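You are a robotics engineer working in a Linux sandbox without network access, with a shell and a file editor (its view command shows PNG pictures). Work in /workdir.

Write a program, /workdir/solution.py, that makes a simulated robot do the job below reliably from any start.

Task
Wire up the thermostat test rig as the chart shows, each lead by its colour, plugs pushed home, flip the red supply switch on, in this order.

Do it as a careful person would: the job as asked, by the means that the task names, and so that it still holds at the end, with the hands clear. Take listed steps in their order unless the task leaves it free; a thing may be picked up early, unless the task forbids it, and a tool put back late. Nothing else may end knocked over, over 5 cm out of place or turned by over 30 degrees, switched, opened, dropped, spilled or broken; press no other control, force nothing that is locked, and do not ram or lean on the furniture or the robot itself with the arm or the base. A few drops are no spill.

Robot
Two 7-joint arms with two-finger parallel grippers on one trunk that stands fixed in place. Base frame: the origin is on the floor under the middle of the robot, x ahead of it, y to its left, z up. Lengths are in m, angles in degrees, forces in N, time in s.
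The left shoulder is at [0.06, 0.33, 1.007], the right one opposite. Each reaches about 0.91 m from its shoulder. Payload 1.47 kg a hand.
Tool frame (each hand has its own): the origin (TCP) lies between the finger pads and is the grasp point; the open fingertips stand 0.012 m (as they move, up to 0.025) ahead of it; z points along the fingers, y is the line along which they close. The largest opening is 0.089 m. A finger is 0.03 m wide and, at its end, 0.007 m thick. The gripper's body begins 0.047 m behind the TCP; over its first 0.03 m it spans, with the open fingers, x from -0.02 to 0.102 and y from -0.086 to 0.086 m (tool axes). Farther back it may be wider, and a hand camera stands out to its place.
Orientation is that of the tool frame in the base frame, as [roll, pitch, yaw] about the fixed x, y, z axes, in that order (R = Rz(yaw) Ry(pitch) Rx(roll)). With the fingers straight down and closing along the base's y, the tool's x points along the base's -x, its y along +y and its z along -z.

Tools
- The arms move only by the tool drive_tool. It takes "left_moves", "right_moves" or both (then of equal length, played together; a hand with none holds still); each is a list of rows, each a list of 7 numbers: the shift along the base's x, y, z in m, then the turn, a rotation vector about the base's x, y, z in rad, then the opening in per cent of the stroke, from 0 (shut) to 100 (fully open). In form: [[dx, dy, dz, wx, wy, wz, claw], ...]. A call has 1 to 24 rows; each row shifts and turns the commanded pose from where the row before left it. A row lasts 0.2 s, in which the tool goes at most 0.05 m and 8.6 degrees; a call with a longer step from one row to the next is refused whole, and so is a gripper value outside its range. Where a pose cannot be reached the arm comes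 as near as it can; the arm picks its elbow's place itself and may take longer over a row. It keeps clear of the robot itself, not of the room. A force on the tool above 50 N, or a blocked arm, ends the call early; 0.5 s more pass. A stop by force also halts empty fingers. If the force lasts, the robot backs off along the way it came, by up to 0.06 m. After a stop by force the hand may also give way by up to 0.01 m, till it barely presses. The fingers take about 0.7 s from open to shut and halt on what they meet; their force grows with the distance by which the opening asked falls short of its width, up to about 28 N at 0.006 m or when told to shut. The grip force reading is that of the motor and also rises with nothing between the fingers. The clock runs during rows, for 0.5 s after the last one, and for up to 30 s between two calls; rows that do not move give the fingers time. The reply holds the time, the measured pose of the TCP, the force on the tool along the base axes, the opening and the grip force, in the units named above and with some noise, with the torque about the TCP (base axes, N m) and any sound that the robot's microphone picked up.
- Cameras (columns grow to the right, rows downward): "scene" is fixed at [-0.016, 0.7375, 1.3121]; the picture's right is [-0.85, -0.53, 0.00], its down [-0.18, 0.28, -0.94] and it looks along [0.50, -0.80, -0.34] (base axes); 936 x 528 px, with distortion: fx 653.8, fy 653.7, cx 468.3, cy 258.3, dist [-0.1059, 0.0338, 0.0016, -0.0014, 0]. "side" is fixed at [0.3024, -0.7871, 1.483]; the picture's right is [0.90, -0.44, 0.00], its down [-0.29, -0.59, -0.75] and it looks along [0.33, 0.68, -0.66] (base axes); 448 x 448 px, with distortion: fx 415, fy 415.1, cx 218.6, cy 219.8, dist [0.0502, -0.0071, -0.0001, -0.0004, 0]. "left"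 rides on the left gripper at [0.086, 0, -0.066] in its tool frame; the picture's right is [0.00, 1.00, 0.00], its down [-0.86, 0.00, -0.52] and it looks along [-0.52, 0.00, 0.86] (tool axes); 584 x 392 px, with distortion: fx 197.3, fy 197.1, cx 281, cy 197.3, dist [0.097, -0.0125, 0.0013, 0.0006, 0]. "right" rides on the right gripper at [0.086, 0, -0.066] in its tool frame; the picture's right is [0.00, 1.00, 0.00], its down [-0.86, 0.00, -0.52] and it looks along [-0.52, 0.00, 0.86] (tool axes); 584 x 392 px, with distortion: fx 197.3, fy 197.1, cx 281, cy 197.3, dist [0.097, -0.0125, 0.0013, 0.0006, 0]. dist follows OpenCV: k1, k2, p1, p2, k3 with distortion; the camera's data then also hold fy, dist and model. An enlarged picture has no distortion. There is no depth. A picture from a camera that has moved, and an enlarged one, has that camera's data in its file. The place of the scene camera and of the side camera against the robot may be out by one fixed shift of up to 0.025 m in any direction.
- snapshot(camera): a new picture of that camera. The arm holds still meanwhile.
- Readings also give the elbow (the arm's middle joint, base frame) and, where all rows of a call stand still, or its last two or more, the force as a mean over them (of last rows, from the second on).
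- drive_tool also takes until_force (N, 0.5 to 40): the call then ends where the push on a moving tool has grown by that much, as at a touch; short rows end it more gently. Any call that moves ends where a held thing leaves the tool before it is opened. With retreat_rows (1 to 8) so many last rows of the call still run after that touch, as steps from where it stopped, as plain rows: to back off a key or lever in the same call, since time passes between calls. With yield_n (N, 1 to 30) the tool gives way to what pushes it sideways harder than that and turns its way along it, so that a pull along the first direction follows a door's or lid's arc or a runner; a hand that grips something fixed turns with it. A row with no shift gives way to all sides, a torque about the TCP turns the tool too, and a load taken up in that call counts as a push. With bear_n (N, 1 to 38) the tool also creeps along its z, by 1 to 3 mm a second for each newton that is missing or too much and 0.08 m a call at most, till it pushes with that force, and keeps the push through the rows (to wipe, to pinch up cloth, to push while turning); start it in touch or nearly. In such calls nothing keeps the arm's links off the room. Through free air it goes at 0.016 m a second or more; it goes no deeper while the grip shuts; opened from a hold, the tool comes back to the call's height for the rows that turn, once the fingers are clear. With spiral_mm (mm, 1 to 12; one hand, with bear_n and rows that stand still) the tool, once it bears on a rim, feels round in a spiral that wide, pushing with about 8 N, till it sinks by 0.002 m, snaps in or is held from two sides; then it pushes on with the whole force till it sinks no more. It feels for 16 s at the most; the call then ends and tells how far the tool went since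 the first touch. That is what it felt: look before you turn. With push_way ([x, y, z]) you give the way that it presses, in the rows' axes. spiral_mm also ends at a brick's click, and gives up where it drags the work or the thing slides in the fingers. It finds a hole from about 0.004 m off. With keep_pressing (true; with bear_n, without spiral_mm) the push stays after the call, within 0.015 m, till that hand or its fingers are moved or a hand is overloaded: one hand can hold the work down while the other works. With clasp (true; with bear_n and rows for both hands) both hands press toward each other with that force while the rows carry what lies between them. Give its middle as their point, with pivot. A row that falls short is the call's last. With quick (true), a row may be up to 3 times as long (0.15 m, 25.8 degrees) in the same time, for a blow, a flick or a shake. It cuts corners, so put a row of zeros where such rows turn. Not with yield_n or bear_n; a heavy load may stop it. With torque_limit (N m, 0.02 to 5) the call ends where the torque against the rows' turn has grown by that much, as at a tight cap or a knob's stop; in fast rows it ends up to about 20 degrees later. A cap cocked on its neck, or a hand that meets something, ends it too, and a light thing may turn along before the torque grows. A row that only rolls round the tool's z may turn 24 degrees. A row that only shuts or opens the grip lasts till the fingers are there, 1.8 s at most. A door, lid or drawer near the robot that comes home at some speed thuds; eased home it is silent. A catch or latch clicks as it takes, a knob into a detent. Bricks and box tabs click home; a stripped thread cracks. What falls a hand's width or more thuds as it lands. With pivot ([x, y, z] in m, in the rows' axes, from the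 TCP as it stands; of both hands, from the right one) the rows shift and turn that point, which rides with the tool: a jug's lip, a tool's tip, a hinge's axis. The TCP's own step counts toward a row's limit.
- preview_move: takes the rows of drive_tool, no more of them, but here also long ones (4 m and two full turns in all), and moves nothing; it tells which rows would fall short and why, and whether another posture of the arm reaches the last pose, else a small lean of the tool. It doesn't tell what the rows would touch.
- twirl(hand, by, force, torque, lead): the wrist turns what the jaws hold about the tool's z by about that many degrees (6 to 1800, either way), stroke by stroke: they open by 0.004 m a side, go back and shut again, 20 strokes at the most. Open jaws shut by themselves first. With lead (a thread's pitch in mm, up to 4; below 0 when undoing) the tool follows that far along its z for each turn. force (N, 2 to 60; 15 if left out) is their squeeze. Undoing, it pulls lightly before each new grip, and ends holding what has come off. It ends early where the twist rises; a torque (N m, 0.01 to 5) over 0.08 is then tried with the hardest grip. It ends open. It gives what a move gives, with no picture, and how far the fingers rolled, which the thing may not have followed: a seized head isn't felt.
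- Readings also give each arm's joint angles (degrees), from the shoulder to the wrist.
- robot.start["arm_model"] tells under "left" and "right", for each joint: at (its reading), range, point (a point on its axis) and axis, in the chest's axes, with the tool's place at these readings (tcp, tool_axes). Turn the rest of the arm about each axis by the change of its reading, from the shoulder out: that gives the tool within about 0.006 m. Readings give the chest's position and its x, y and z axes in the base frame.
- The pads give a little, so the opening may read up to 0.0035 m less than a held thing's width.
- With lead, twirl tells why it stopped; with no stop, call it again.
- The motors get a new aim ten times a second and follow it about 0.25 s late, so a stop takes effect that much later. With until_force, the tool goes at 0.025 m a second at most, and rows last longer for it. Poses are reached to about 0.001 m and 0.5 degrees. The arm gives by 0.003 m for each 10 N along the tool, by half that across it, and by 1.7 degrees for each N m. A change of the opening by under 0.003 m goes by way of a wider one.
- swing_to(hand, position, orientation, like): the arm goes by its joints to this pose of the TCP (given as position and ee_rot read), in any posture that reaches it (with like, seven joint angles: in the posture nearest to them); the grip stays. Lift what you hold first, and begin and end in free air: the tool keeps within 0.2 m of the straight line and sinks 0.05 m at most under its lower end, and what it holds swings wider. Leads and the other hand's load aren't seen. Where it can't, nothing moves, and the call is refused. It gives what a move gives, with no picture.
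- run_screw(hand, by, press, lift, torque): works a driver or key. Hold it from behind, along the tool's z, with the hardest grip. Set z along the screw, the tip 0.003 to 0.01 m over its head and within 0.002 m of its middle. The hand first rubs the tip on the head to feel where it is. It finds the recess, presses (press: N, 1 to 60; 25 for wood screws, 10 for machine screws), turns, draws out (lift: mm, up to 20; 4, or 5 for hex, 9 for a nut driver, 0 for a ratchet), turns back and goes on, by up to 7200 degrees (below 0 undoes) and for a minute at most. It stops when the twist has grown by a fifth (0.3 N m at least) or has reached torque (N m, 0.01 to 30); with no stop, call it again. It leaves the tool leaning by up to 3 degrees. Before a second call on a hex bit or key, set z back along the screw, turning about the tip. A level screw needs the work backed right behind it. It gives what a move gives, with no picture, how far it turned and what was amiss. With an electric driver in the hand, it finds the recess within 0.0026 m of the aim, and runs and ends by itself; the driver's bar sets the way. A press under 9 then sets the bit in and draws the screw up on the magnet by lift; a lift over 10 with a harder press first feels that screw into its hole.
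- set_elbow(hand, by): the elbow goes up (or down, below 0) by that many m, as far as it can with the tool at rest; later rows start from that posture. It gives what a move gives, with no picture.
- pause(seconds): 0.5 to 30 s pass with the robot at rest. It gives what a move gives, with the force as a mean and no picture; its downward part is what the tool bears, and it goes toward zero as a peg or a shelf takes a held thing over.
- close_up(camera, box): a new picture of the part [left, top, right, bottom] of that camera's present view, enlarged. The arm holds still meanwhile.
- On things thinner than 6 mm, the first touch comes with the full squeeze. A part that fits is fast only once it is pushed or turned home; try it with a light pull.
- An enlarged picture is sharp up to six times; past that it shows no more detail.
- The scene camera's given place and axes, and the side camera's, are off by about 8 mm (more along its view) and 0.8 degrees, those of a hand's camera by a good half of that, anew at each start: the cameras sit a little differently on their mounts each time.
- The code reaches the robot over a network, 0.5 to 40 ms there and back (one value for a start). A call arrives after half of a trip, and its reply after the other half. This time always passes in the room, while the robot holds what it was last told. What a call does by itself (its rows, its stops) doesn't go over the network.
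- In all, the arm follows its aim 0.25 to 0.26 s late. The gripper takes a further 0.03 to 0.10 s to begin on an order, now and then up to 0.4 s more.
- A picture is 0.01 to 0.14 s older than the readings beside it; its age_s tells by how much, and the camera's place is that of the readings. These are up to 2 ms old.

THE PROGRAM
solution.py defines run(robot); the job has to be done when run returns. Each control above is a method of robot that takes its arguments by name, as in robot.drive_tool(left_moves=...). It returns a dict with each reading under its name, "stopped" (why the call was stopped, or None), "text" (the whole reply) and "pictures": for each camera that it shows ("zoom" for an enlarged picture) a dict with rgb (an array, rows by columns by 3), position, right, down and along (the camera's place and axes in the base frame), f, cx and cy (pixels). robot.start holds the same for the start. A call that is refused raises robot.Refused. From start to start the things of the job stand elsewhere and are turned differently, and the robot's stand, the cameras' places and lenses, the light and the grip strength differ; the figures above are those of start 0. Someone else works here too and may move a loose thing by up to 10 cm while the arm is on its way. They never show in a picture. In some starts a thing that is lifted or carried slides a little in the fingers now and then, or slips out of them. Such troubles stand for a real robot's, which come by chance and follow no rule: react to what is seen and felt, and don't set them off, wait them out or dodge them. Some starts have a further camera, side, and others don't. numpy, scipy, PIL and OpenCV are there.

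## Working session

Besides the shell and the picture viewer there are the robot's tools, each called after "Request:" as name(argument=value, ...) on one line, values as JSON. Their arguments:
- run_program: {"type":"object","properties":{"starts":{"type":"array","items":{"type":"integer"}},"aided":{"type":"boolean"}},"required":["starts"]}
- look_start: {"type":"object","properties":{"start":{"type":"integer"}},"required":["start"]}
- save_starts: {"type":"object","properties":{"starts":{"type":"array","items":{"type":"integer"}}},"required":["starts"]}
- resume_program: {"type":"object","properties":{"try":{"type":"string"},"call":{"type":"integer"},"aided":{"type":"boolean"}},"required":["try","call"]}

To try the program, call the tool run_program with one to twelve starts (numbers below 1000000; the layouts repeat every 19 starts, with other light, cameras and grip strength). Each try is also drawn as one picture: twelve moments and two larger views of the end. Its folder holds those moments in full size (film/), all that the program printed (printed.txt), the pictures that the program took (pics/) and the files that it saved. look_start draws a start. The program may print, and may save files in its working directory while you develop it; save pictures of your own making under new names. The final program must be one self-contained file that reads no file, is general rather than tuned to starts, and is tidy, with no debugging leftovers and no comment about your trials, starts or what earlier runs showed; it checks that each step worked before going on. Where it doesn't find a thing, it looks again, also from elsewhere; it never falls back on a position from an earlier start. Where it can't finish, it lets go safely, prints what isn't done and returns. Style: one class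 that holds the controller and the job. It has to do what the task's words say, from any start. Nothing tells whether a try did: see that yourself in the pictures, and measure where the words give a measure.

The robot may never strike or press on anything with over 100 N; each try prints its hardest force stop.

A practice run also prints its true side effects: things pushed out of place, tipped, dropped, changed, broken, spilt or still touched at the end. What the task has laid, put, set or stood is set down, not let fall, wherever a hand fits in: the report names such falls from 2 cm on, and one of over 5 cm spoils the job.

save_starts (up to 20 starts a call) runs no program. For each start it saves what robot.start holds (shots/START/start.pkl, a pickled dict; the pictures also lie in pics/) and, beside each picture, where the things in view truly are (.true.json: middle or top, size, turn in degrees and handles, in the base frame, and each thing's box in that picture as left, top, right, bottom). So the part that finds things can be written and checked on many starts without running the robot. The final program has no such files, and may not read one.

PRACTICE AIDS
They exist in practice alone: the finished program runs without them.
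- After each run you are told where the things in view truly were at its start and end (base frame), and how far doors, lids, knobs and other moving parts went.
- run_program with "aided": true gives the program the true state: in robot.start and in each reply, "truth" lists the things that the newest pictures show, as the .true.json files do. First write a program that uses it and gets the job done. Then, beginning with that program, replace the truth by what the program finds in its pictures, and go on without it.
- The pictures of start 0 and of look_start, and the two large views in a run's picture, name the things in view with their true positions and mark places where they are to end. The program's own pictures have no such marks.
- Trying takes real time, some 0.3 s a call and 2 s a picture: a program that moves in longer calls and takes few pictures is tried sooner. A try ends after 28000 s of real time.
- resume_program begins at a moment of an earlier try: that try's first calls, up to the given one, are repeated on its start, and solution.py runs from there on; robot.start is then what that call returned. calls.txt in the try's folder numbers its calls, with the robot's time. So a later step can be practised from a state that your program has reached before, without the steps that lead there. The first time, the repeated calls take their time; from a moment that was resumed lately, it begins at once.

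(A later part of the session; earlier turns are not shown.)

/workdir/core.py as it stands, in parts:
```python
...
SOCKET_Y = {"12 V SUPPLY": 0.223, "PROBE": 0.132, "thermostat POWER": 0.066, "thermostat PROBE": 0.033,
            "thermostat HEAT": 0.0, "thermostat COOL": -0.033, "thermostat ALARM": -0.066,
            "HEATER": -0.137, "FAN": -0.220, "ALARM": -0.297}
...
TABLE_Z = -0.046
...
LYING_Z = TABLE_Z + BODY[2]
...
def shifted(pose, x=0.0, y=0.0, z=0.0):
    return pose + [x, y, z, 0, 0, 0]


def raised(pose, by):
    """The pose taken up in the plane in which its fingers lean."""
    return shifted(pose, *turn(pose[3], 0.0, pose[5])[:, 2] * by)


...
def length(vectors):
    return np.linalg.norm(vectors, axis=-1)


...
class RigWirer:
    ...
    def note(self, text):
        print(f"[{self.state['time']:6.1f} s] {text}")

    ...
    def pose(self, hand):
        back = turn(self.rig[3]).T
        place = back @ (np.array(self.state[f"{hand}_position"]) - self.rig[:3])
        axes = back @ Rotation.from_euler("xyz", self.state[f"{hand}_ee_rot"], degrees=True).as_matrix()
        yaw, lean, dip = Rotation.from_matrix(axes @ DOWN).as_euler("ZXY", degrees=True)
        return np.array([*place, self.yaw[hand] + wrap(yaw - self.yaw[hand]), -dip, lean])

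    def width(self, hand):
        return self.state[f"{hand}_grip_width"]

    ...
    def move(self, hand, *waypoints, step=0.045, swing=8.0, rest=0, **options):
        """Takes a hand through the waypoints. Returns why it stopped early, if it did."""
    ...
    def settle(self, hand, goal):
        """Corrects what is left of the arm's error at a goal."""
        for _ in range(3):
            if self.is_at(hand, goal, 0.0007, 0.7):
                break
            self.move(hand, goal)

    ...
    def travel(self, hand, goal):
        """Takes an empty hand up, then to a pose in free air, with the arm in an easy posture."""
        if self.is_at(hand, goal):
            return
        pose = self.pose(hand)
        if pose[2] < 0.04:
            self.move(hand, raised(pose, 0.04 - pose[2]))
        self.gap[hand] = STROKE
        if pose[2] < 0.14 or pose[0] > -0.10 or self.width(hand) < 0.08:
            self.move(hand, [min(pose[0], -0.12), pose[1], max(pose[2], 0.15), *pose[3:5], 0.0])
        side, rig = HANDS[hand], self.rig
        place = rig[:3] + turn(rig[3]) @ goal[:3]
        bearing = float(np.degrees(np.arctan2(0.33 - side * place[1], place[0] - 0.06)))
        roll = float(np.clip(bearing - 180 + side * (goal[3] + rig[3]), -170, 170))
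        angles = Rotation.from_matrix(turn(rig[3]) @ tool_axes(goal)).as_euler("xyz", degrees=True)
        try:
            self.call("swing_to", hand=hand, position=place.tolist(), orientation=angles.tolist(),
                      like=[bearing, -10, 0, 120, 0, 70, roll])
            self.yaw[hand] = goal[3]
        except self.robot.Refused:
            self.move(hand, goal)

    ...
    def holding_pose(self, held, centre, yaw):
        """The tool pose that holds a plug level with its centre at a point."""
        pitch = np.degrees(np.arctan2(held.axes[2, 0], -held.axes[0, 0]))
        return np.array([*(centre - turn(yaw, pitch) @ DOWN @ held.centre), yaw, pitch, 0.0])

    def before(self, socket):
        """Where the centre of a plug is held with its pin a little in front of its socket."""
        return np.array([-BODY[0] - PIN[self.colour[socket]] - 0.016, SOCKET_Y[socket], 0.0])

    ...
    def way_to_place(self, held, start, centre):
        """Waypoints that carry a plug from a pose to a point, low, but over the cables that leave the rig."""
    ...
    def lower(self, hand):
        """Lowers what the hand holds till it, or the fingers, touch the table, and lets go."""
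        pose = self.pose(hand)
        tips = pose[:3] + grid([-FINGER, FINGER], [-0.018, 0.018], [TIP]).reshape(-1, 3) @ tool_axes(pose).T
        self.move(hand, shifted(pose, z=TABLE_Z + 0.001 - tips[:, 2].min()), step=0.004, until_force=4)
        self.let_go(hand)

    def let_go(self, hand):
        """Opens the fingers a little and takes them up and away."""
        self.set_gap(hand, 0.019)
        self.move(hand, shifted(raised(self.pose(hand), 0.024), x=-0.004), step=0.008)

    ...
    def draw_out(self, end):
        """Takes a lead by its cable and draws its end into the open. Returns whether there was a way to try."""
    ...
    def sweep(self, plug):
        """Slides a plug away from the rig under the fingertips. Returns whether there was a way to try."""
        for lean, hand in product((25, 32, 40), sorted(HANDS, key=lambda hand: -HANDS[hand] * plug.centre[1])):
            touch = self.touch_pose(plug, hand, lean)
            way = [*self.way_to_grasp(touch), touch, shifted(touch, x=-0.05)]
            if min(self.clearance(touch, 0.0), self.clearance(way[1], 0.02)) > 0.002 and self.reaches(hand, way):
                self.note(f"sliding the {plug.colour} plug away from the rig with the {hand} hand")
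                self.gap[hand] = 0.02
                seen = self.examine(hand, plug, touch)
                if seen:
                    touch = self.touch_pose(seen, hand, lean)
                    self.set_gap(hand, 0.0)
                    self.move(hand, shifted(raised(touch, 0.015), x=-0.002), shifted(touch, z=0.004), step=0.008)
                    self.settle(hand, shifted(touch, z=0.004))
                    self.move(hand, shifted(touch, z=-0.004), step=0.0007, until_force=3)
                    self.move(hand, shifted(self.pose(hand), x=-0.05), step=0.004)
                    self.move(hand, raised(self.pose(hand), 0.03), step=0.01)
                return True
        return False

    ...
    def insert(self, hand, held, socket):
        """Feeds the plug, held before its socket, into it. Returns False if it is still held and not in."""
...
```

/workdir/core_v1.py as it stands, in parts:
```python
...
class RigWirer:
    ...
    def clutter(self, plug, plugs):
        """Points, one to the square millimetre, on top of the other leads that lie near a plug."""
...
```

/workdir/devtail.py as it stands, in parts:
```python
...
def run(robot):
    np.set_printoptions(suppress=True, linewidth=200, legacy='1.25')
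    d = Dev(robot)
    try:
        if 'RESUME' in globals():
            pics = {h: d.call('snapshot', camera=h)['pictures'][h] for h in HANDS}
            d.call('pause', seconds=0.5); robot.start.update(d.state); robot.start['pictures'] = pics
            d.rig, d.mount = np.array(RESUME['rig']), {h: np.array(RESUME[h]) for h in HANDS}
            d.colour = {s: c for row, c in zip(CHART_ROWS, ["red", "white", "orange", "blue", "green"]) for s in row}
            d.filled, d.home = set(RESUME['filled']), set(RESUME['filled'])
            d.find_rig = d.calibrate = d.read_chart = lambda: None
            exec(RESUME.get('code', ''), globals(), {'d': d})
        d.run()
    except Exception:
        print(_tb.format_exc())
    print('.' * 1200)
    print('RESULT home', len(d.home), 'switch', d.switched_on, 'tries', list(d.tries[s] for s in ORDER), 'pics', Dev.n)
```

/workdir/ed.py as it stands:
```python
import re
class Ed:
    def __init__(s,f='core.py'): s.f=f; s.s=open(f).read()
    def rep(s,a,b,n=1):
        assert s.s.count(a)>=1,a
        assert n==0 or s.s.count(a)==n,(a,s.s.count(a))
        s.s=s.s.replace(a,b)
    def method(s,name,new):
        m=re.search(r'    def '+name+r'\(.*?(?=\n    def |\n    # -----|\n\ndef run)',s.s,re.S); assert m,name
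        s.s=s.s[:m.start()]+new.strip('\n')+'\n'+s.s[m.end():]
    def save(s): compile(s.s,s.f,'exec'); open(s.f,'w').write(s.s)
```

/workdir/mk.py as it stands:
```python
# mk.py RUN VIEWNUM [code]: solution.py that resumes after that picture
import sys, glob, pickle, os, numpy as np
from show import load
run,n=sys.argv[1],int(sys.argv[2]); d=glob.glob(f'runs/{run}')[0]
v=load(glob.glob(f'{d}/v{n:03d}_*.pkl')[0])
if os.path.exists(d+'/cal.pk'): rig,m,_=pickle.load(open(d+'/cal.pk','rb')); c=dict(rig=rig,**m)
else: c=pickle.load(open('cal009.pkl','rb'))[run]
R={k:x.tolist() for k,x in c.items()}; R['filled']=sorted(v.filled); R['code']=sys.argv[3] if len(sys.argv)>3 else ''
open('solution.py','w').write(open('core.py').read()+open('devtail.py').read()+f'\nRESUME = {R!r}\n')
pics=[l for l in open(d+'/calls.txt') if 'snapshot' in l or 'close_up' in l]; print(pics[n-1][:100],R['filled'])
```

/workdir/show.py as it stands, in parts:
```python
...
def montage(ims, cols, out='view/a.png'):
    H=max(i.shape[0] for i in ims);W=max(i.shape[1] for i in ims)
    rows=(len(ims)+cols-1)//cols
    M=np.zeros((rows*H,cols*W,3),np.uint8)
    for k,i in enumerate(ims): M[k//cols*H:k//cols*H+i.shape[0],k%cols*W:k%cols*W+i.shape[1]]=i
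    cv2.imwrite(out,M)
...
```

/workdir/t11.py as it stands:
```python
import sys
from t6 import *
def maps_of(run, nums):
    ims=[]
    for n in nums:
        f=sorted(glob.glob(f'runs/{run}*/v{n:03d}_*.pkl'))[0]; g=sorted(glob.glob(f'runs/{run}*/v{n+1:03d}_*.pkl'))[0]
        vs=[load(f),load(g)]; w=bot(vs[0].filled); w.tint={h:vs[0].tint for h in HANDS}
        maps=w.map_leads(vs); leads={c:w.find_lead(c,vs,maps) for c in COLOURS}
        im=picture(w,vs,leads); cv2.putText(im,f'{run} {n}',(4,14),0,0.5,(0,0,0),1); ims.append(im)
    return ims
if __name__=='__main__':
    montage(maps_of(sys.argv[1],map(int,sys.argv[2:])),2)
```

```bash
cd /workdir && cat > lg.sh <<'E'
#!/bin/bash
# condensed log
grep -v '^\.\.\.\.' runs/$1*/printed.txt | sed 's/array//g; s/ *| *stops so far[^|]*//; s/; the commanded pose now lies on the row.s line, as far along as the tool got//; s/thermostat/th/g' | grep -v 'stops so far' | grep -vE "${2:-mouth|chart}" | cut -c1-${3:-170}
E
chmod +x lg.sh; ./lg.sh 010 'mouth|grips|plan to|end for|check_hold|_seating' | head -120
```

```text
  survey v001 t=278.5 try 0: r L450 (-82,-156,-103); o L444 (-146,-248,-56); g L384 (-19,-286,-92); b L378 (-82,-297,-71); w L444 (-208,255,83) (-216,-183,-90)
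[ 278.5 s] sliding the green plug away from the rig with the right hand
     v004_examine green at [ -20.7 -285.4  -37.9] shift [-0.5 -1.6  2.2] turn [ 2.8  1.7 -0.3] rise -5.4 sup 0.81 0.79
  survey v005 t=305.8 try 1: r L438 (-82,-156,-100); o L432 (-146,-248,-57); g L384 (-20,-285,-93); b L384 (-83,-296,-72); w L444 (-209,255,86) (-217,-183,-94)
[ 305.8 s] sliding the green plug away from the rig with the right hand
     v008_examine green at [ -21.  -285.5  -37.8] shift [ 0.5 -0.5  2.2] turn [ 3.7  1.2 -0.1] rise -5.2 sup 0.79 0.72
  survey v009 t=332.4 try 2: r L462 (-81,-157,-106); o L450 (-146,-248,-54); g L402 (-19,-286,-91); b L390 (-82,-297,-71); w L450 (-217,-184,-92) (-207,259,83)
    draws 6 [(([-33.9, -94.1]), 158, ([-220. ,  -32.4])), (([-43.6, -91.4]), 168, ([-183.8,  -72.1]))]
[ 332.4 s] drawing the green lead into the open with the right hand
    cable shift [0.1 1. ]
      >> 343.1 close_on stopped in row 9 (right hand): FORCE
    closed True width 0.0029 off [ 1.  -0.1  3.8] [ 0.  -0.2  0.1] F [0.5, -1.1, 1.4] grip 27.7
    lower from [-146.2  -92.1   -6.9] w 0.0029 F [0.7, -0.1, 0.1]
      >> 349.7 lower stopped in row 4 (right hand): FORCE
  survey v013 t=357.8 try 3: r L456 (-96,-158,-102); o L444 (-147,-247,-56); g L432 (-34,-211,-46); b L396 (-85,-291,-74); w L444 (-210,254,85) (-217,-183,-91)
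[ 357.8 s] taking the green plug for ALARM with the right hand
     v016_examine green at [ -31.7 -213.1  -41.3] shift [ 3.2  0.3 -1.1] turn [ 2.2 -0.5 -0.7] rise -1.5 sup 1.00 1.00
    closed True width 0.0134 off [-0.1 -0.2 -0.3] [-0.2 -0.3  0.2] F [-0.5, 0.4, 0.7] grip 28.1
[ 370.1 s] laying the green plug down for a new grip
    lower from [ -60.  -274.6   32. ] w 0.0129 F [0.9, -0.3, 0.7]
      >> 377.3 lower stopped in row 13 (right hand): FORCE
  survey v017 t=385.6 try 4: r L450 (-132,-149,-122); o L444 (-146,-247,-56); g L432 (-48,-279,-17); b L390 (-82,-296,-72); w L450 (-208,256,83) (-216,-183,-90)
    draws 19 [(([-135. , -219.1]), 121, ([-183.8, -131.6])), (([-129.3, -227.4]), 125, ([-183.8, -131.6]))]
[ 385.6 s] drawing the green lead into the open with the right hand
    cable shift [0. 0.]
      >> 394.2 close_on stopped in row 9 (right hand): FORCE
    closed True width 0.0033 off [0.3 0.8 3.4] [ 0.2 -0.1  0.1] F [0.4, -0.1, -0.1] grip 28.4
    lower from [-183.6 -131.4   -5.4] w 0.0033 F [-0.1, 0.6, -0.2]
      >> 402.5 lower stopped in row 4 (right hand): FORCE
  survey v020 t=409.2 try 5: r L432 (-132,-149,-120); o L432 (-145,-247,-56); g L432 (-111,-223,-37); b L330 (-117,-289,-78); w L444 (-216,-183,-94) (-208,255,86)
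[ 409.2 s] taking the green plug for ALARM with the right hand
     v023_examine green at [-110.3 -223.4  -39.4] shift [ 0.6 -0.   0.8] turn [1.9 5.3 2.3] rise -8.5 sup 1.00 1.00
    closed True width 0.0124 off [ 0.3 -0.9 -0. ] [0.1 0.  0. ] F [-0.5, -0.1, -0.2] grip 27.8
      >> 436.5 push heard: snap | stopped in row 19 (right hand): FORCE
    push True went [15.7 -0.2 -1.5] F [-1.7, 1.3, -1.0] w 0.0124 j [ -81.   45.   71.  124.  -60.   45. -154.]
[ 440.2 s] the green plug is home in ALARM
  survey v026 t=446.3 try 0: r L444 (-131,-150,-123); o L444 (-145,-249,-55); g L444 ; b L396 (-117,-292,-81); w L450 (-208,254,83) (-216,-185,-91)
    draws 10 [(([-60.9,  30.7]), 105, ([-111.2,  245.2])), (([-70.3,  48.3]), 117, ([-111.2,  265. ]))]
[ 452.5 s] drawing the red lead into the open with the left hand
    cable shift [-1.8 -0.9]
    closed True width 0.0034 off [-0.2 -0.8 -0.1] [-0.1 -0.  -0.1] F [0.9, -0.2, -0.2] grip 28.5
    lower from [-111.7  264.4   -7.9] w 0.0034 F [-0.2, -0.2, 0.9]
  survey v029 t=483.1 try 1: r L438 (-40,38,-56); o L432 (-145,-247,-56); g L426 ; b L414 (-114,-238,-73); w L444 (-216,-183,-94) (-208,255,86)
[ 483.1 s] taking the red plug for th POWER with the right hand
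     v032_examine red at [-40.   37.3 -39.8] shift [ 0.4 -0.5  0.3] turn [-3.1 -0.5 -2.6] rise -0.1 sup 0.75 0.77
    closed True width 0.0122 off [-0.8  0.4  0.1] [0. 0. 0.] F [0.4, -0.3, -0.4] grip 27.9
      >> 511.8 push heard: snap | stopped in row 16 (right hand): FORCE
    push True went [12.1  1.   0. ] F [-2.1, 0.2, 0.9] w 0.0122 j [  24.   20.    2.  126.  -50.   16. -107.]
[ 515.5 s] the red plug is home in th POWER
  survey v035 t=522.2 try 0: r L432 ; o L444 (-146,-248,-54); g L438 ; b L402 (-113,-239,-78); w L444 (-208,255,83) (-217,-184,-90)
[ 522.2 s] taking the white plug for PROBE with the left hand
     v038_examine white at [-209.5  253.5  -38.9] shift [-1.7  0.7  1.2] turn [2.4 1.4 2.8] rise -2.4 sup 0.87 0.86
    closed True width 0.0123 off [0.3 1.6 1. ] [-0.  -0.1  0.3] F [0.3, -0.4, 0.7] grip 28.1
      >> 549.5 push heard: snap | stopped in row 23 (left hand): FORCE
    push True went [19.1  0.5 -0.7] F [-0.3, 0.2, -0.7] w 0.0123 j [  40.   34.   -5.   99.   -1.   43. -144.]
[ 553.2 s] the white plug is home in PROBE
  survey v041 t=559.3 try 0: r L432 ; o L444 (-145,-248,-54); g L438 ; b L414 (-112,-239,-79); w L444 (-215,-212,-96)
[ 559.3 s] taking the white plug for th PROBE with the right hand
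     v044_examine white at [-215.8 -213.6  -41.4] shift [ 1.5 -1.  -1.4] turn [-3.  -1.3 -6.2] rise -0.6 sup 0.97 0.97
    closed True width 0.0126 off [ 0.3 -1.   0.7] [-0.2  0.   0.4] F [0.2, 1.0, 1.6] grip 27.5
      >> 586.5 push heard: snap | stopped in row 22 (right hand): FORCE
    push True went [17.8 -0.7 -1.3] F [-0.2, 1.4, -3.1] w 0.0126 j [  24.   24.    1.  115.   -4.   37. -153.]
[ 590.2 s] the white plug is home in th PROBE
  survey v047 t=593.0 try 0: r L432 ; o L444 (-186,-192,-60); g L444 ; b L414 (-114,-238,-79); w L444 
[ 593.0 s] taking the orange plug for HEATER with the right hand
     v050_examine orange at [-185.  -193.6  -40.9] shift [ 1.5  0.3 -0.9] turn [-0.8 -0.8 -1.2] rise 0.1 sup 1.00 1.00
    closed True width 0.0125 off [1.  0.1 0.1] [-0.1 -0.1  0.2] F [0.7, 0.7, 0.3] grip 27.4
      >> 619.6 push heard: snap | stopped in row 17 (right hand): FORCE
    push True went [12.1 -1.1 -0.6] F [-1.2, -2.1, 0.9] w 0.0125 j [  11.   17.   -5.  125.    1.   33. -175.]
[ 623.3 s] the orange plug is home in HEATER
  survey v053 t=626.1 try 0: r L432 ; o L438 ; g L444 ; b L408 (-113,-238,-79); w L438 
    draws 17 [(([-122.9,  -98. ]), 92, ([-201.9,  -91.9])), (([-104.1,  -30.8]), 62, ([-129.4,  -12.6]))]
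[ 626.1 s] drawing the blue lead into the open with the right hand
    cable shift [0. 0.]
    closed True width 0.0031 off [ 1.2 -0.4  3.1] [-0.3  0.2  0.3] F [1.3, 0.6, 0.1] grip 28.1
      >> 642.2 draw_out stopped in row 14 (right hand): FORCE
    lower from [-161.1  -93.5   -2.6] w 0.0031 F [3.4, 0.0, 0.4]
      >> 649.8 travel heard: pop
[ 655.5 s] there is no plug in th ALARM
  survey v057 t=655.5 try 1: r L414 ; o L420 ; g L450 (-55,-28,11); b L414 (-122,-232,-71); w L414 
    draws 20 [(([-146. ,  -66.6]), 68, ([-220. ,   46.9])), (([-149.2,  -76.2]), 75, ([-220. ,   46.9]))]
[ 662.6 s] drawing the blue lead into the open with the left hand
    cable shift [-0.5  0.2]
      >> 671.9 close_on stopped in row 9 (left hand): FORCE
    closed True width 0.0 off [ 0.9 -0.7  3.2] [-0.   0.3  0.2] F [-0.6, 0.8, 0.2] grip 22.7
    lower from [-145.5  -67.2  -17.2] w 0.0 F [-0.6, 0.8, 0.2]
      >> 674.1 lower stopped in row 1 (left hand): FORCE
  survey v060 t=681.7 try 0: r L432 ; o L438 ; g L456 (-52,-6,21); b L420 (-123,-239,-72); w L444 
    draws 22 [(([-165.3,  -67.9]), -124, ([-220. , -250.5])), (([-154.1,  -51.1]), -131, ([-220. , -230.7]))]
[ 687.1 s] drawing the green lead into the open with the right hand
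    cable shift [-0.4  0.3]
    closed True width 0.0031 off [-0.1  0.3  1. ] [-0.   0.2 -0.2] F [0.5, -0.2, -0.3] grip 28.3
      >> 702.7 draw_out stopped in row 23 (right hand): FORCE
    lower from [-183.3 -152.7   -2.5] w 0.0031 F [2.1, 1.3, 0.0]
      >> 709.8 travel heard: pop
[ 721.1 s] there is no plug in HEATER
  survey v064 t=721.1 try 1: r L414 ; o L432 (-219,-241,-87); g L450 (-88,-88,2); b L414 (-125,-242,-73); w L420 
[ 721.1 s] taking the green plug for th ALARM with the right hand
     v067_examine green at [-87.6 -87.2 -38.5] shift [-0.1  0.5  1.6] turn [-22.4   0.2   0.5] rise -1.0 sup 0.99 0.98
      >> 732.2 close_on stopped in row 9 (right hand): FORCE
    closed True width 0.0167 off [-0.3 -0.3 -0.5] [ 0.  -0.3 -0.3] F [0.3, 0.4, 0.8] grip 27.8
[ 733.6 s] the fingers shut on 16.7 mm, which is not a plug alone
  survey v068 t=741.4 try 2: r L444 ; o L456 (-220,-239,-83); g L456 (-88,-86,2); b L414 (-124,-248,-59); w L456 
[ 747.5 s] taking the green plug for th ALARM with the right hand
     v071_examine green at [-87.7 -86.4 -37.7] shift [ 0.2 -1.3  2.2] turn [-18.6  -0.1   0.5] rise -1.3 sup 0.96 0.93
      >> 759.9 close_on stopped in row 8 (right hand): FORCE
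    closed True width 0.0166 off [-0.4 -0.7 -0.4] [-0.   0.1 -0.2] F [-0.5, 0.1, -0.2] grip 27.8
[ 761.2 s] the fingers shut on 16.6 mm, which is not a plug alone
  survey v073 t=775.3 try 3: r L432 ; o L444 (-220,-240,-85); g L462 (-87,-86,3); b L420 (-126,-241,-72); w L444 
[ 775.3 s] taking the green plug for th ALARM with the right hand
     v076_examine green at [-87.5 -86.6 -38.5] shift [-0.2 -0.1  1.6] turn [-26.5   2.2  -0.7] rise -1.9 sup 0.97 0.97
    closed True width 0.017 off [ 0.8 -0.1  1.7] [-0.1  0.4 -0.1] F [-0.4, 0.0, 0.3] grip 27.6
[ 785.6 s] the fingers shut on 17.0 mm, which is not a plug alone
  survey v077 t=794.9 try 4: r L432 ; o L444 (-220,-240,-84); g L456 (-88,-86,2); b L414 (-126,-241,-72); w L444 
    draws 24 [(([-169.2,  -87.6]), -174, ([-201.9,    7.2])), (([-179.1,  -88.8]), -166, ([-220. ,    7.2]))]
[ 800.7 s] drawing the green lead into the open with the right hand
    cable shift [-0.1  0.5]
      >> 810.2 close_on stopped in row 9 (right hand): FORCE
    closed True width 0.0029 off [-0.  -0.1 -0.1] [-0.1  0.2 -0.1] F [0.1, -0.4, -0.3] grip 27.5
      >> 816.7 draw_out stopped in row 23 (right hand): FORCE
```

```bash
cd /workdir && python3 - <<'E'
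from t11 import *
ims=maps_of('010_start5',[1,13,17,26,29,53,56,60])
montage(ims,2)
E
python3 show.py 010 'examine|onto' 4 0.6 1 12; cp view/a.png view/b.png; python3 - <<'E'
import sys; sys.path.insert(0,'/workdir')
import os; os.chdir('/workdir')
from t11 import *
montage(maps_of('010_start5',[1,13,17,26,29,53,56,60]),2)
E
```

```text
5 (235, 350, 3)
```

View /workdir/view/a.png

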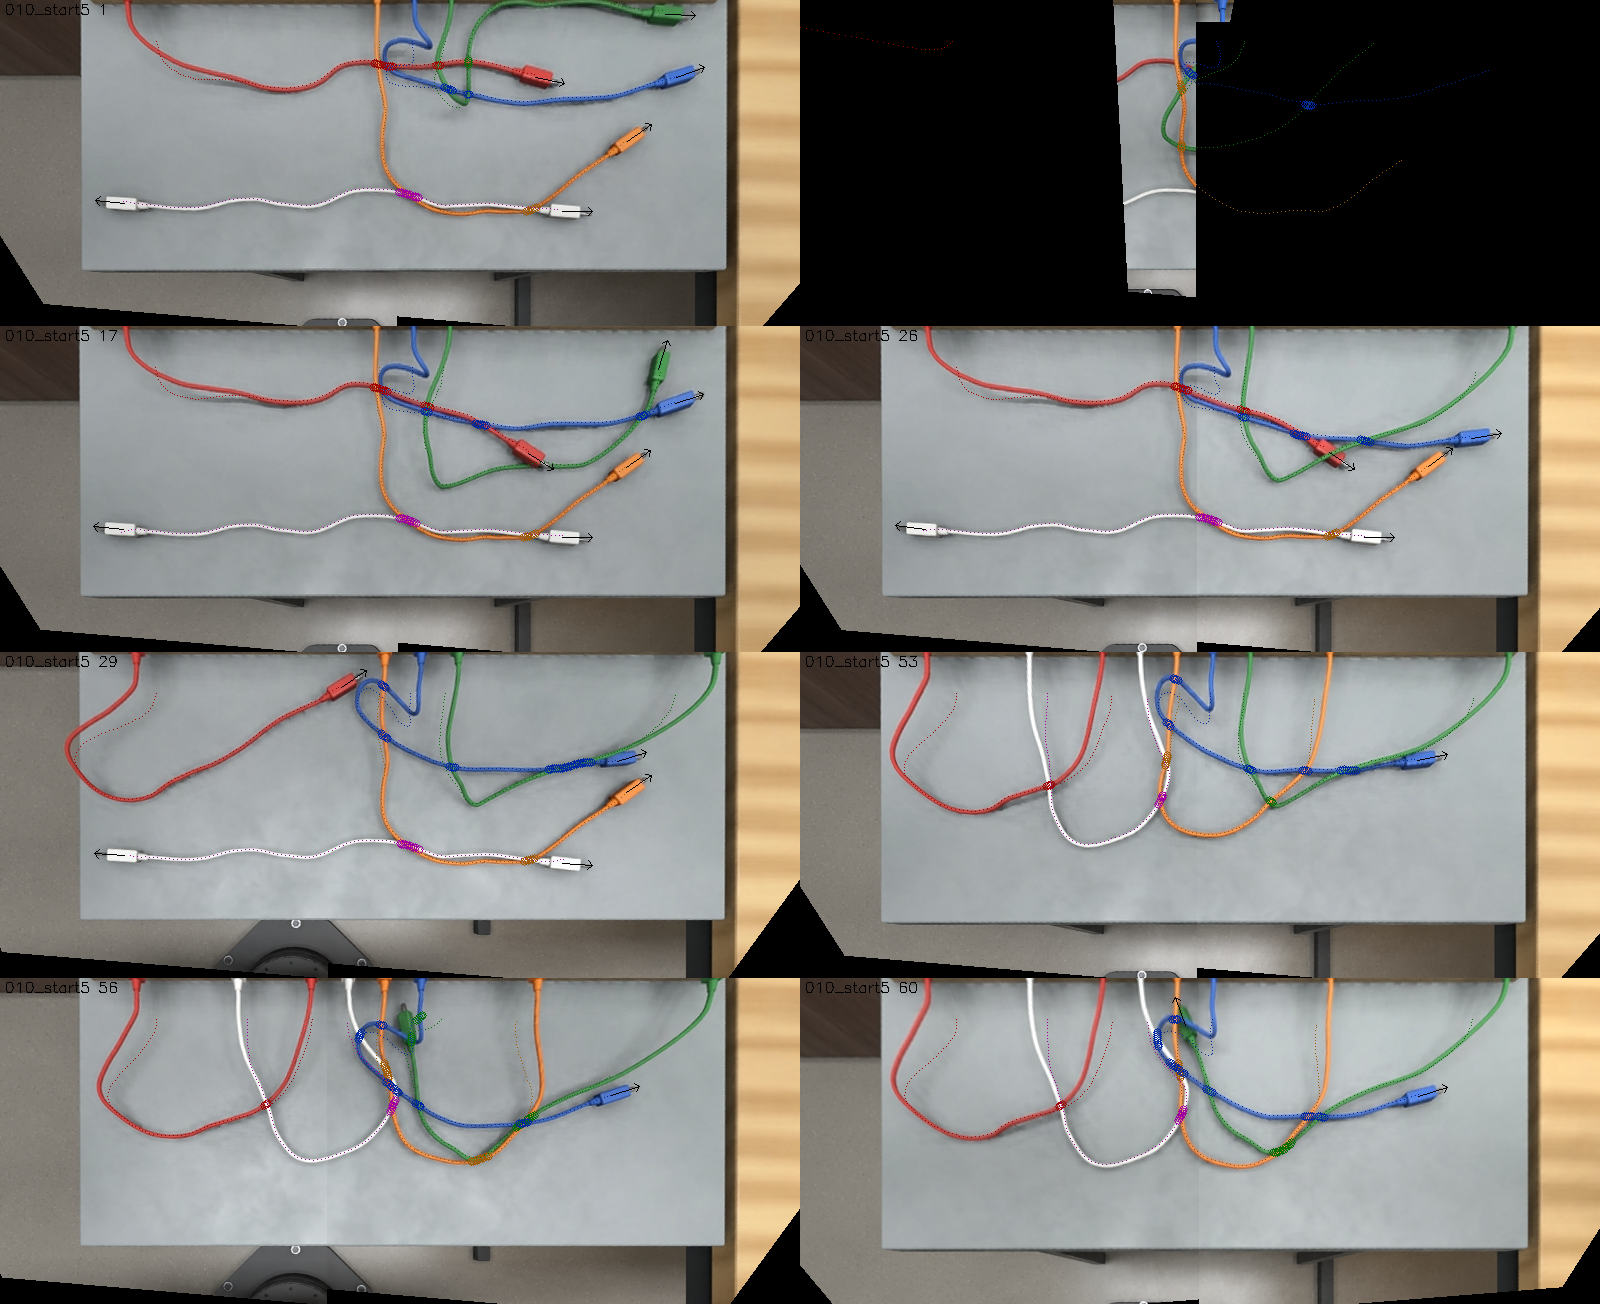

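View /workdir/view/b.png

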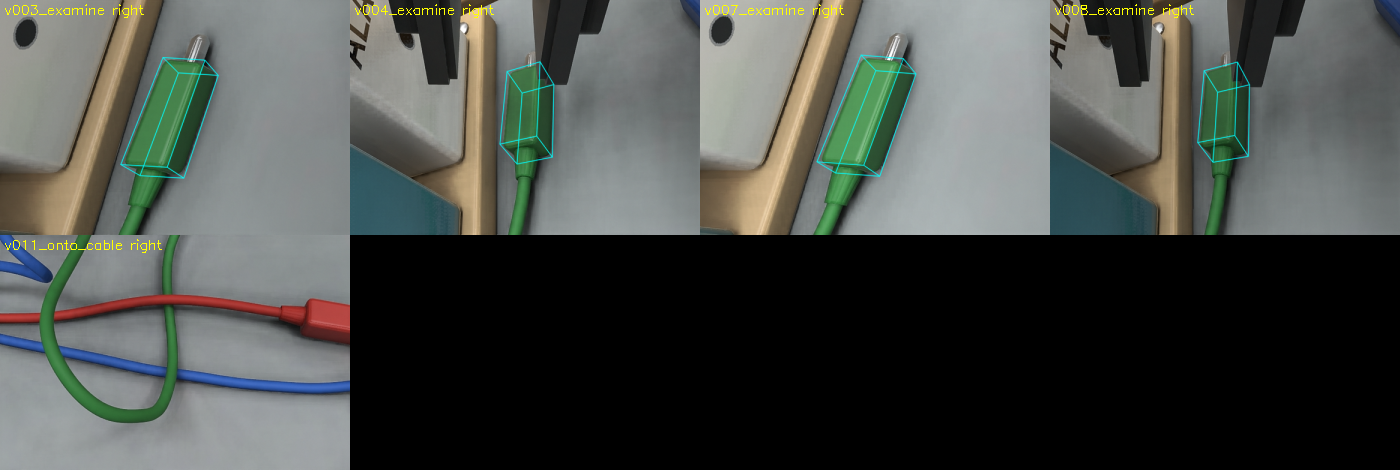

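```bash
cd /workdir && python3 - <<'E'
from ed import Ed
e=Ed()
e.rep("self.move(hand, shifted(touch, z=-0.004), step=0.0007, until_force=3)","self.move(hand, shifted(touch, z=-0.009), step=0.0007, until_force=3)")
e.save()
E
python3 mk.py 009_start5 55 "
old = d.move
def mv(hand, *w, **k):
    r = old(hand, *w, **k); p = d.pose(hand)
    print('   mv', _mm(p[:3] + tool_axes(p) @ [0, 0, TIP]), p[3:].round(1), d.state[hand + '_ft_force'], d.width(hand))
    if abs(p[5]) > 20: d.look(hand, p[:3] + tool_axes(p) @ [0, 0, TIP], 150)
    return r
globals().update(d=d, old=old); d.move = mv
e = d.next_end('ALARM'); d.sweep(e.plug); d.move = old; d.next_end('ALARM')
d.wire_up = lambda: False
"
```

```text
238 276.5 s close_up
 ['12 V SUPPLY', 'thermostat ALARM', 'thermostat COOL', 'thermostat HEAT']
```

Request:
resume_program(try="009_start5", call=238)

```text
start 5: the program ran to its end; ended at 312 s after 32 calls; force stops 0; side effects: none; picture: runs/011_start5/film.png
truly, at the start (base frame, m): red lead middle [0.51, -0.099, 0.744]; red plug middle [0.546, 0.117, 0.746], turned 86.0 degrees; red plug middle [0.486, -0.314, 0.747], turned 99.0 degrees; white lead middle [0.355, -0.109, 0.744]; white plug middle [0.371, 0.112, 0.746], turned -2.0 degrees; white plug middle [0.361, -0.33, 0.746], turned 159.0 degrees; orange lead middle [0.364, -0.114, 0.743]; orange plug middle [0.33, 0.1, 0.746], turned 126.0 degrees; orange plug middle [0.41, -0.328, 0.746], turned 132.0 degrees; blue lead middle [0.459, -0.205, 0.743]; blue plug middle [0.385, -0.002, 0.746], turned 119.0 degrees; blue plug middle [0.487, -0.422, 0.746], turned 115.0 degrees; green lead middle [0.489, -0.129, 0.743]; green plug middle [0.442, 0.085, 0.746], turned 125.0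 degrees; green plug middle [0.54, -0.343, 0.746], turned 74.0 degrees; red supply switch middle [0.609, 0.078, 0.825], turned to -12.0 degrees (shut -12.0, open 12.0)
truly, at the end (base frame, m): red lead middle [0.504, -0.087, 0.754]; red plug middle [0.565, 0.078, 0.786], turned 171.0 degrees; red plug middle [0.497, -0.301, 0.747], turned 75.0 degrees; white lead middle [0.373, -0.11, 0.743]; white plug middle [0.371, 0.112, 0.746], turned 112.0 degrees; white plug middle [0.362, -0.331, 0.746], turned 84.0 degrees; orange lead middle [0.414, -0.222, 0.752]; orange plug middle [0.565, -0.145, 0.785], turned -167.0 degrees; orange plug middle [0.434, -0.393, 0.746], turned 45.0 degrees; blue lead middle [0.494, -0.253, 0.754]; blue plug middle [0.565, -0.178, 0.786], turned -13.0 degrees; blue plug middle [0.497, -0.442, 0.746], turned -164.0 degrees; green lead middle [0.527, -0.265, 0.76]; green plug middle [0.565, -0.211, 0.786], turned -56.0 degrees; green plug middle [0.559, -0.431, 0.746], turned -6.0 degrees; red supply switch middle [0.609, 0.078, 0.825], turned to -12.0 degrees (shut -12.0, open 12.0)
truly, parts that move: red supply switch turns from -12 (shut) to 12 (open) degrees: -12 at the start, -12 to -12 on the way, -12 at the end
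e -5.4 sup 0.67 0.76
   mv [ -30.3 -284.1   -2.9] [-90.1  -0.4  32.1] [-0.3, 0.7, -0.3] 0.0
   mv [ -15.4 -284.3  -24.8] [-89.9   0.1  31.8] [0.2, 0.0, 0.4] 0.0
   mv [ -13.6 -285.2  -23.6] [-90.   -0.   32.4] [-0.3, -1.1, 0.2] 0.0
   mv [ -13.9 -284.8  -23.7] [-90.2  -0.4  31.9] [-0.2, 0.0, 0.3] 0.0
      >> 295.8 mv stopped in row 16 (right hand): FORCE; the commanded pose now lies on the row's line, as far along as the tool got
   mv [ -14.9 -284.5  -31.5] [-90.    0.1  31.7] [-0.6, -0.5, 0.7] 0.0
   mv [ -64.8 -284.7  -31.3] [-89.9   0.2  31.7] [0.8, -0.2, -0.3] 0.0
   mv [ -80.3 -284.9   -6.1] [-89.9   0.2  31.7] [0.6, 0.4, 0.2] 0.0
  survey v013 t=307.0 try 0: r L450 (-81,-156,-101); o L444 (-146,-248,-56); g L384 (-20,-285,-94); b L384 (-82,-297,-71); w L450 (-208,255,83) (-216,-183,-89)
    end for ALARM snare 0.0 [] plug (array([ -19.7, -285.5]), 1.29, 1.0)
[ 312.3 s] not done: no plug is home in thermostat POWER
[ 312.3 s] not done: no plug is home in PROBE
[ 312.3 s] not done: no plug is home in thermostat PROBE
[ 312.3 s] not done: no plug is home in HEATER
[ 312.3 s] not done: no plug is home in FAN
[ 312.3 s] not done: no plug is home in ALARM
[ 312.3 s] not done: the supply is not switched on
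................................................................................................................................................................................................................................................................................................................................................................................................................................................................................................................................................................................................................................................................................................................................................................................................................................................................................................................................................................................................................................................................................................................................................................................................................................................
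RESULT home 4 switch False tries [0, 0, 0, 0, 0, 0, 0, 0, 0, 0] pics 14
```

```bash
cd /workdir && python3 - <<'E'
from ed import Ed
e=Ed()
e.rep("""                    self.move(hand, shifted(self.pose(hand), x=-0.05), step=0.004)
""","""                    pose = self.pose(hand)
                    self.move(hand, pose, pose, shifted(pose, x=-0.05), step=0.003, bear_n=4, push_way=[0, 0, -1])
""")
e.save()
d=Ed('devtail.py'); d.rep("print('.' * 1200)","print(' ' * 2500)"); d.save()
E
sed -i "s/grep -v '^\\\\.\\\\.\\\\.\\\\.'/grep -v '^ *$'/" lg.sh; cat lg.sh
python3 mk.py 009_start5 55 "
old = d.move
def mv(hand, *w, **k):
    r = old(hand, *w, **k); p = d.pose(hand)
    print('   mv', _mm(p[:3] + tool_axes(p) @ [0, 0, TIP]), p[3:].round(1), d.state[hand + '_ft_force'], d.width(hand))
    if abs(p[5]) > 20: d.look(hand, p[:3] + tool_axes(p) @ [0, 0, TIP], 150)
    return r
globals().update(d=d, old=old); d.move = mv
e = d.next_end('ALARM'); d.sweep(e.plug); d.move = old; d.next_end('ALARM')
d.wire_up = lambda: False
"
```

```text
#!/bin/bash
# condensed log
grep -v '^ *$' runs/$1*/printed.txt | sed 's/array//g; s/ *| *stops so far[^|]*//; s/; the commanded pose now lies on the row.s line, as far along as the tool got//; s/thermostat/th/g' | grep -v 'stops so far' | grep -vE "${2:-mouth|chart}" | cut -c1-${3:-170}
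238 276.5 s close_up
 ['12 V SUPPLY', 'thermostat ALARM', 'thermostat COOL', 'thermostat HEAT']
```

Request:
resume_program(try="009_start5", call=238)

```text
start 5: the program ran to its end; ended at 315 s after 32 calls; force stops 0; side effects: none; picture: runs/012_start5/film.png
truly, at the start (base frame, m): red lead middle [0.51, -0.099, 0.744]; red plug middle [0.546, 0.117, 0.746], turned 86.0 degrees; red plug middle [0.486, -0.314, 0.747], turned 99.0 degrees; white lead middle [0.355, -0.109, 0.744]; white plug middle [0.371, 0.112, 0.746], turned -2.0 degrees; white plug middle [0.361, -0.33, 0.746], turned 159.0 degrees; orange lead middle [0.364, -0.114, 0.743]; orange plug middle [0.33, 0.1, 0.746], turned 126.0 degrees; orange plug middle [0.41, -0.328, 0.746], turned 132.0 degrees; blue lead middle [0.459, -0.205, 0.743]; blue plug middle [0.385, -0.002, 0.746], turned 119.0 degrees; blue plug middle [0.487, -0.422, 0.746], turned 115.0 degrees; green lead middle [0.489, -0.129, 0.743]; green plug middle [0.442, 0.085, 0.746], turned 125.0 degrees; green plug middle [0.54, -0.343, 0.746], turned 74.0 degrees; red supply switch middle [0.609, 0.078, 0.825], turned to -12.0 degrees (shut -12.0, open 12.0)
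truly, at the end (base frame, m): red lead middle [0.504, -0.087, 0.754]; red plug middle [0.565, 0.078, 0.786], turned 171.0 degrees; red plug middle [0.497, -0.301, 0.747], turned 75.0 degrees; white lead middle [0.373, -0.11, 0.743]; white plug middle [0.371, 0.112, 0.746], turned 112.0 degrees; white plug middle [0.362, -0.331, 0.746], turned 84.0 degrees; orange lead middle [0.414, -0.222, 0.752]; orange plug middle [0.565, -0.145, 0.785], turned -167.0 degrees; orange plug middle [0.434, -0.393, 0.746], turned 45.0 degrees; blue lead middle [0.492, -0.253, 0.754]; blue plug middle [0.565, -0.178, 0.786], turned -13.0 degrees; blue plug middle [0.488, -0.444, 0.746], turned -170.0 degrees; green lead middle [0.526, -0.266, 0.76]; green plug middle [0.565, -0.211, 0.786], turned -57.0 degrees; green plug middle [0.554, -0.433, 0.746], turned -11.0 degrees; red supply switch middle [0.609, 0.078, 0.825], turned to -12.0 degrees (shut -12.0, open 12.0)
truly, parts that move: red supply switch turns from -12 (shut) to 12 (open) degrees: -12 at the start, -12 to -12 on the way, -12 at the end
                                                                                                                                                                                                                                                                                                                                                                                                                                                                                                                                                                                                                                                                                                                                                                                                                                                                                                                                                                                                                                                                                                                                                                                                                                                                                                                                        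                                                                                                                                                                                                                                                                                                                                                                                                                                                                                                                                                                                                                                                                                                                                                                                                                                                                                                                                                                                                                                                                                                                                                                                   
RESULT home 4 switch False tries [0, 0, 0, 0, 0, 0, 0, 0, 0, 0] pics 14
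```

```bash
cd /workdir && ./lg.sh 012 'not done' | tail -12; python3 show.py 012 'mv' 3 0.8
```

```text
     v005_examine green at [ -20.8 -285.6  -37.6] shift [-0.  -0.9  2.5] turn [ 4.5  1.4 -0.4] rise -4.5 sup 0.76 0.73
   mv [ -29.9 -284.    -3.1] [-89.9   0.4  32. ] [0.1, -0.5, 0.1] 0.0
   mv [ -15.3 -285.6  -24.4] [-90.3  -0.2  32.2] [-0.5, 0.3, -0.2] 0.0
   mv [ -15.2 -285.5  -22.8] [-89.8  -0.1  31.8] [-0.2, 0.2, 0.0] 0.0
   mv [ -14.9 -285.5  -24.2] [-90.   0.  32.] [0.3, 0.0, -0.2] 0.0
      >> 295.6 mv stopped in row 12 (right hand): FORCE
   mv [ -14.3 -285.   -31.6] [-90.   -0.   32.1] [0.3, 0.1, 0.9] 0.0
   mv [ -62.2 -285.2  -43.8] [-90.1   0.1  32.3] [2.7, 0.2, 3.0] 0.0
   mv [ -80.1 -284.9  -21.3] [-90.2  -0.   32. ] [0.3, -0.1, -0.4] 0.0
  survey v013 t=308.3 try 0: r L450 (-84,-155,-101); o L444 (-148,-246,-55); g L384 (-29,-285,-95); b L384 (-94,-296,-76); w L456 (-219,-182,-89) (-209,263,84)
    end for ALARM snare 0.0 [] plug (([ -28.8, -284.6]), 1.26, 1.0)
RESULT home 4 switch False tries [0, 0, 0, 0, 0, 0, 0, 0, 0, 0] pics 14
8 (313, 467, 3)
```

View /workdir/view/a.png

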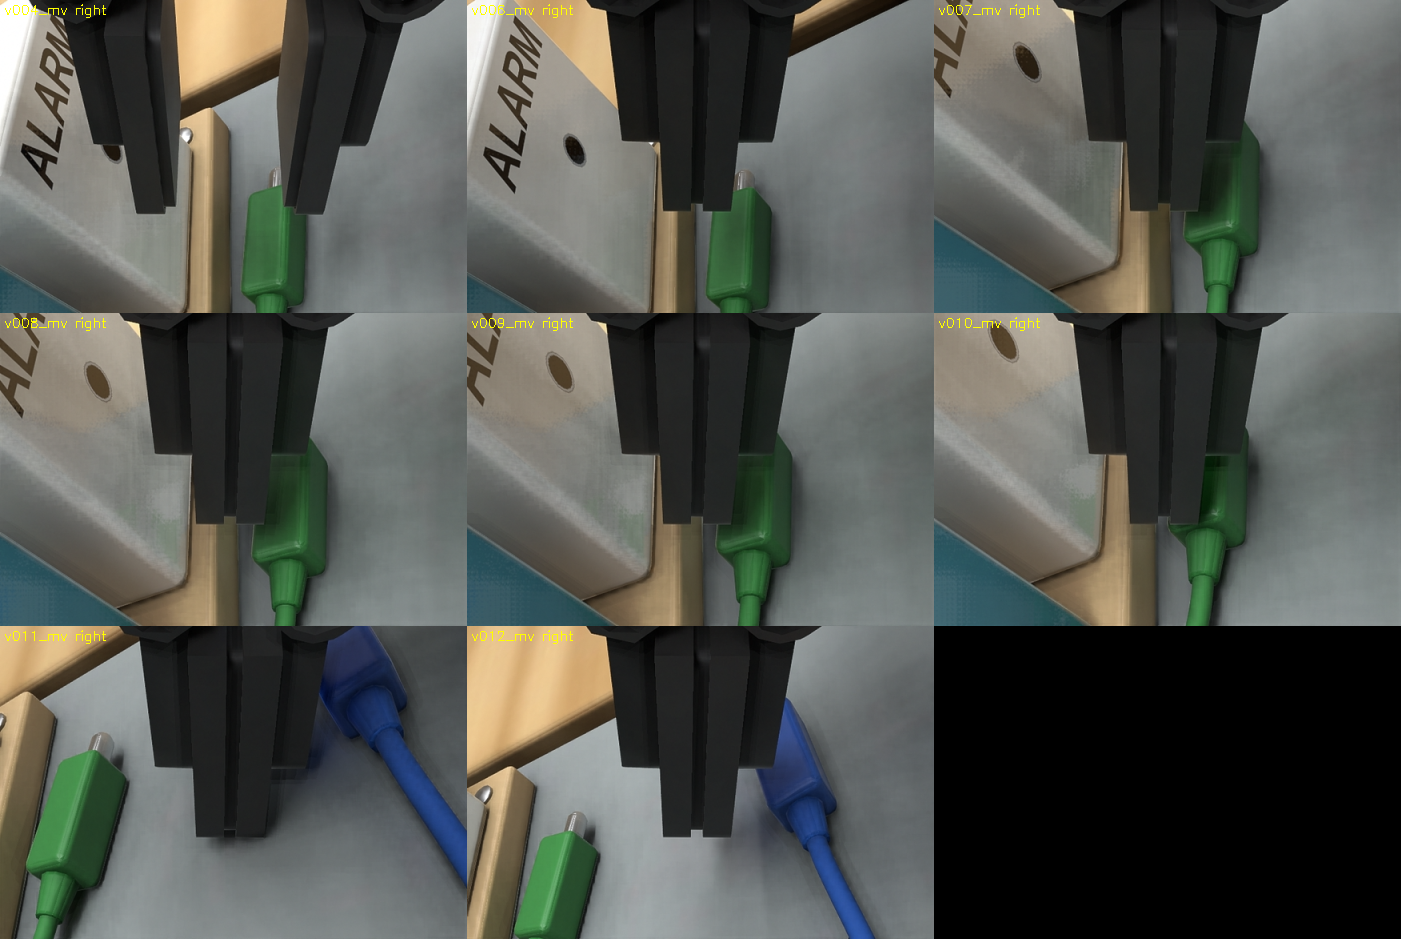

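```bash
cd /workdir && python3 - <<'E'
from ed import Ed
e=Ed()
e.rep("self.move(hand, pose, pose, shifted(pose, x=-0.05), step=0.003, bear_n=4, push_way=[0, 0, -1])","self.move(hand, pose, pose, shifted(pose, x=-0.025), step=0.002, bear_n=3, push_way=[0, 0, -1])")
e.rep("touch, shifted(touch, x=-0.05)]","touch, shifted(touch, x=-0.025)]")
e.rep("np.array([min(plug.centre[0], -0.0155), *plug.centre[1:], 90.0 * side","np.array([min(plug.centre[0], -0.0155), plug.centre[1], LYING_Z, 90.0 * side")
e.rep("CARRY_Z = 0.007\n","CARRY_Z = 0.007\nTUG = 5.0  # a lead that takes more force than this to move is caught\n")
e.rep("        self.tries = dict.fromkeys(SOCKET_Y, 0)\n","        self.tries = dict.fromkeys(SOCKET_Y, 0)\n        self.balked = {}  # socket -> where its plug lay when a grip on it failed\n")
e.rep("grip.hindrance = (3 * pinched.sum() + trodden.sum()) / 60.0","grip.hindrance = (3 * pinched.sum() + 0.4 * trodden.sum()) / 60.0")
e.method('carry','''
    def lead_along(self, hand, *waypoints):
        """Takes a lead through the waypoints. Where it is caught, the hand gives it slack. Returns whether it got through."""
        start = self.pose(hand)
        if not self.move(hand, *waypoints, step=0.005, swing=3.0, until_force=TUG):
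            return True
        if self.width(hand) > 0.001:
            self.note("the lead is caught")
            pose = self.pose(hand)
            self.move(hand, shifted(pose, *np.clip(start[:2] - pose[:2], -0.025, [0.0, 0.025])), step=0.01)
        return False

    def carry(self, hand, held, centre):
        """Carries the held plug to just over or before a point. Returns whether it got there; else the hand is empty."""
        way = self.way_to_place(held, self.pose(hand), centre)
        arrived = self.lead_along(hand, *way[:-1])
        if self.width(hand) < 0.009:
            self.note(f"the {held.colour} plug slipped out of the fingers")
            self.let_go(hand)
            return False
        if not arrived:
            self.lower(hand)
        return arrived
''')
e.rep("""            ready = self.holding_pose(held, self.before(socket), yaw)
            self.settle(hand, ready)
""","""            ready = self.holding_pose(held, self.before(socket), yaw)
            self.move(hand, ready, step=0.008)
            self.settle(hand, ready)
""")
e.rep("""                return True
            self.move(hand, ready, step=0.008)
        return False
""","""                return True
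            self.move(hand, shifted(self.pose(hand), x=-0.012), step=0.006)
        return False
""")
e.rep("high = end.clutter[end.clutter[:, 2] > TABLE_Z + 0.018][::8, :2]","high = end.clutter[end.clutter[:, 2] > TABLE_Z + 0.03][::8, :2]")
e.rep("((slack > 0.015) | (not end.tied))","((slack > 0.025) | (not end.tied))")
e.rep("drawn = np.array([*goal, grasp[2] + 0.014, *grasp[3:]])","drawn = np.array([*goal, *grasp[2:]])")
e.rep("""                        hand, [high, grasp, drawn]):""","""                        hand, [high, grasp, raised(drawn, 0.04), drawn]):""")
e.rep("self.move(hand, raised(grasp, 0.014), drawn, step=0.005, until_force=10)","self.lead_along(hand, raised(grasp, 0.012), raised((7 * grasp + drawn) / 8, 0.04),\n                                            raised(drawn, 0.04))")
e.rep("""        free = [grip for grip in grips if grip.hindrance < 1.0 + 0.25 * tries]
        if not grips and tries % 3 < 2 and self.sweep(end.plug):
            return
        if (not free or (end.snare > 0 and tries < 5) or tries % 5 == 4) and self.draw_out(end):
            return
""","""        free = [grip for grip in grips if grip.hindrance < 2.0 + 0.5 * tries]
        balked = length(self.balked.pop(socket, np.inf) - end.plug.centre) < 0.012
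        if not grips and tries % 4 < 3 and self.sweep(end.plug):
            return
        if (not free or balked or (end.snare > 0 and tries < 5)) and self.draw_out(end):
            return
""")
e.rep("""        if held is None:
            return
        if not direct""","""        if held is None:
            self.balked[socket] = end.plug.centre
        elif not direct""")
e.save()
E
cat core.py devtail.py > solution.py; python3 -c "import solution"; sed -n '/def work_on/,/def wire_up/p' core.py
```

```text
    def work_on(self, end):
        """Does the next thing that brings a socket its plug: plugging it in, or first making that possible."""
        socket, colour, tries = end.socket, self.colour[end.socket], self.tries[end.socket]
        if end.plug is None:
            self.note(f"the {colour} plug for {socket} is not in sight")
            if tries > 0:
                self.draw_out(end)
            return
        grips = self.grips(end.plug)
        free = [grip for grip in grips if grip.hindrance < 2.0 + 0.5 * tries]
        balked = length(self.balked.pop(socket, np.inf) - end.plug.centre) < 0.012
        if not grips and tries % 4 < 3 and self.sweep(end.plug):
            return
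        if (not free or balked or (end.snare > 0 and tries < 5)) and self.draw_out(end):
            return
        grips, places = free or grips[:4], self.resting_places(end)
        planned = self.plan(end.plug, [grip for grip in grips if grip.firm], self.before(socket), 0.045)
        direct = planned is not None
        for place in places:
            planned = planned or self.plan(end.plug, grips, place, 0.0)
        if planned is None:
            self.note(f"no hand reaches the {colour} plug")
            if not (end.plug.centre[0] > WORK_AREA[1, 0] and self.sweep(end.plug)):
                self.draw_out(end)
            return
        hand, grip = planned
        self.note(f"taking the {colour} plug for {socket} with the {hand} hand")
        held = self.take(hand, end.plug, grip)
        if held is None:
            self.balked[socket] = end.plug.centre
        elif not direct or self.width(hand) > 0.0131:
            self.lay_down(hand, held, places)
        elif self.carry(hand, held, self.before(socket)):
            if not self.insert(hand, held, socket):
                self.lay_down(hand, held, places)
                return
            self.let_go(hand)
            self.seating(hand, socket)
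            if socket in self.home:
                self.note(f"the {colour} plug is home in {socket}")

    def wire_up(self):
```

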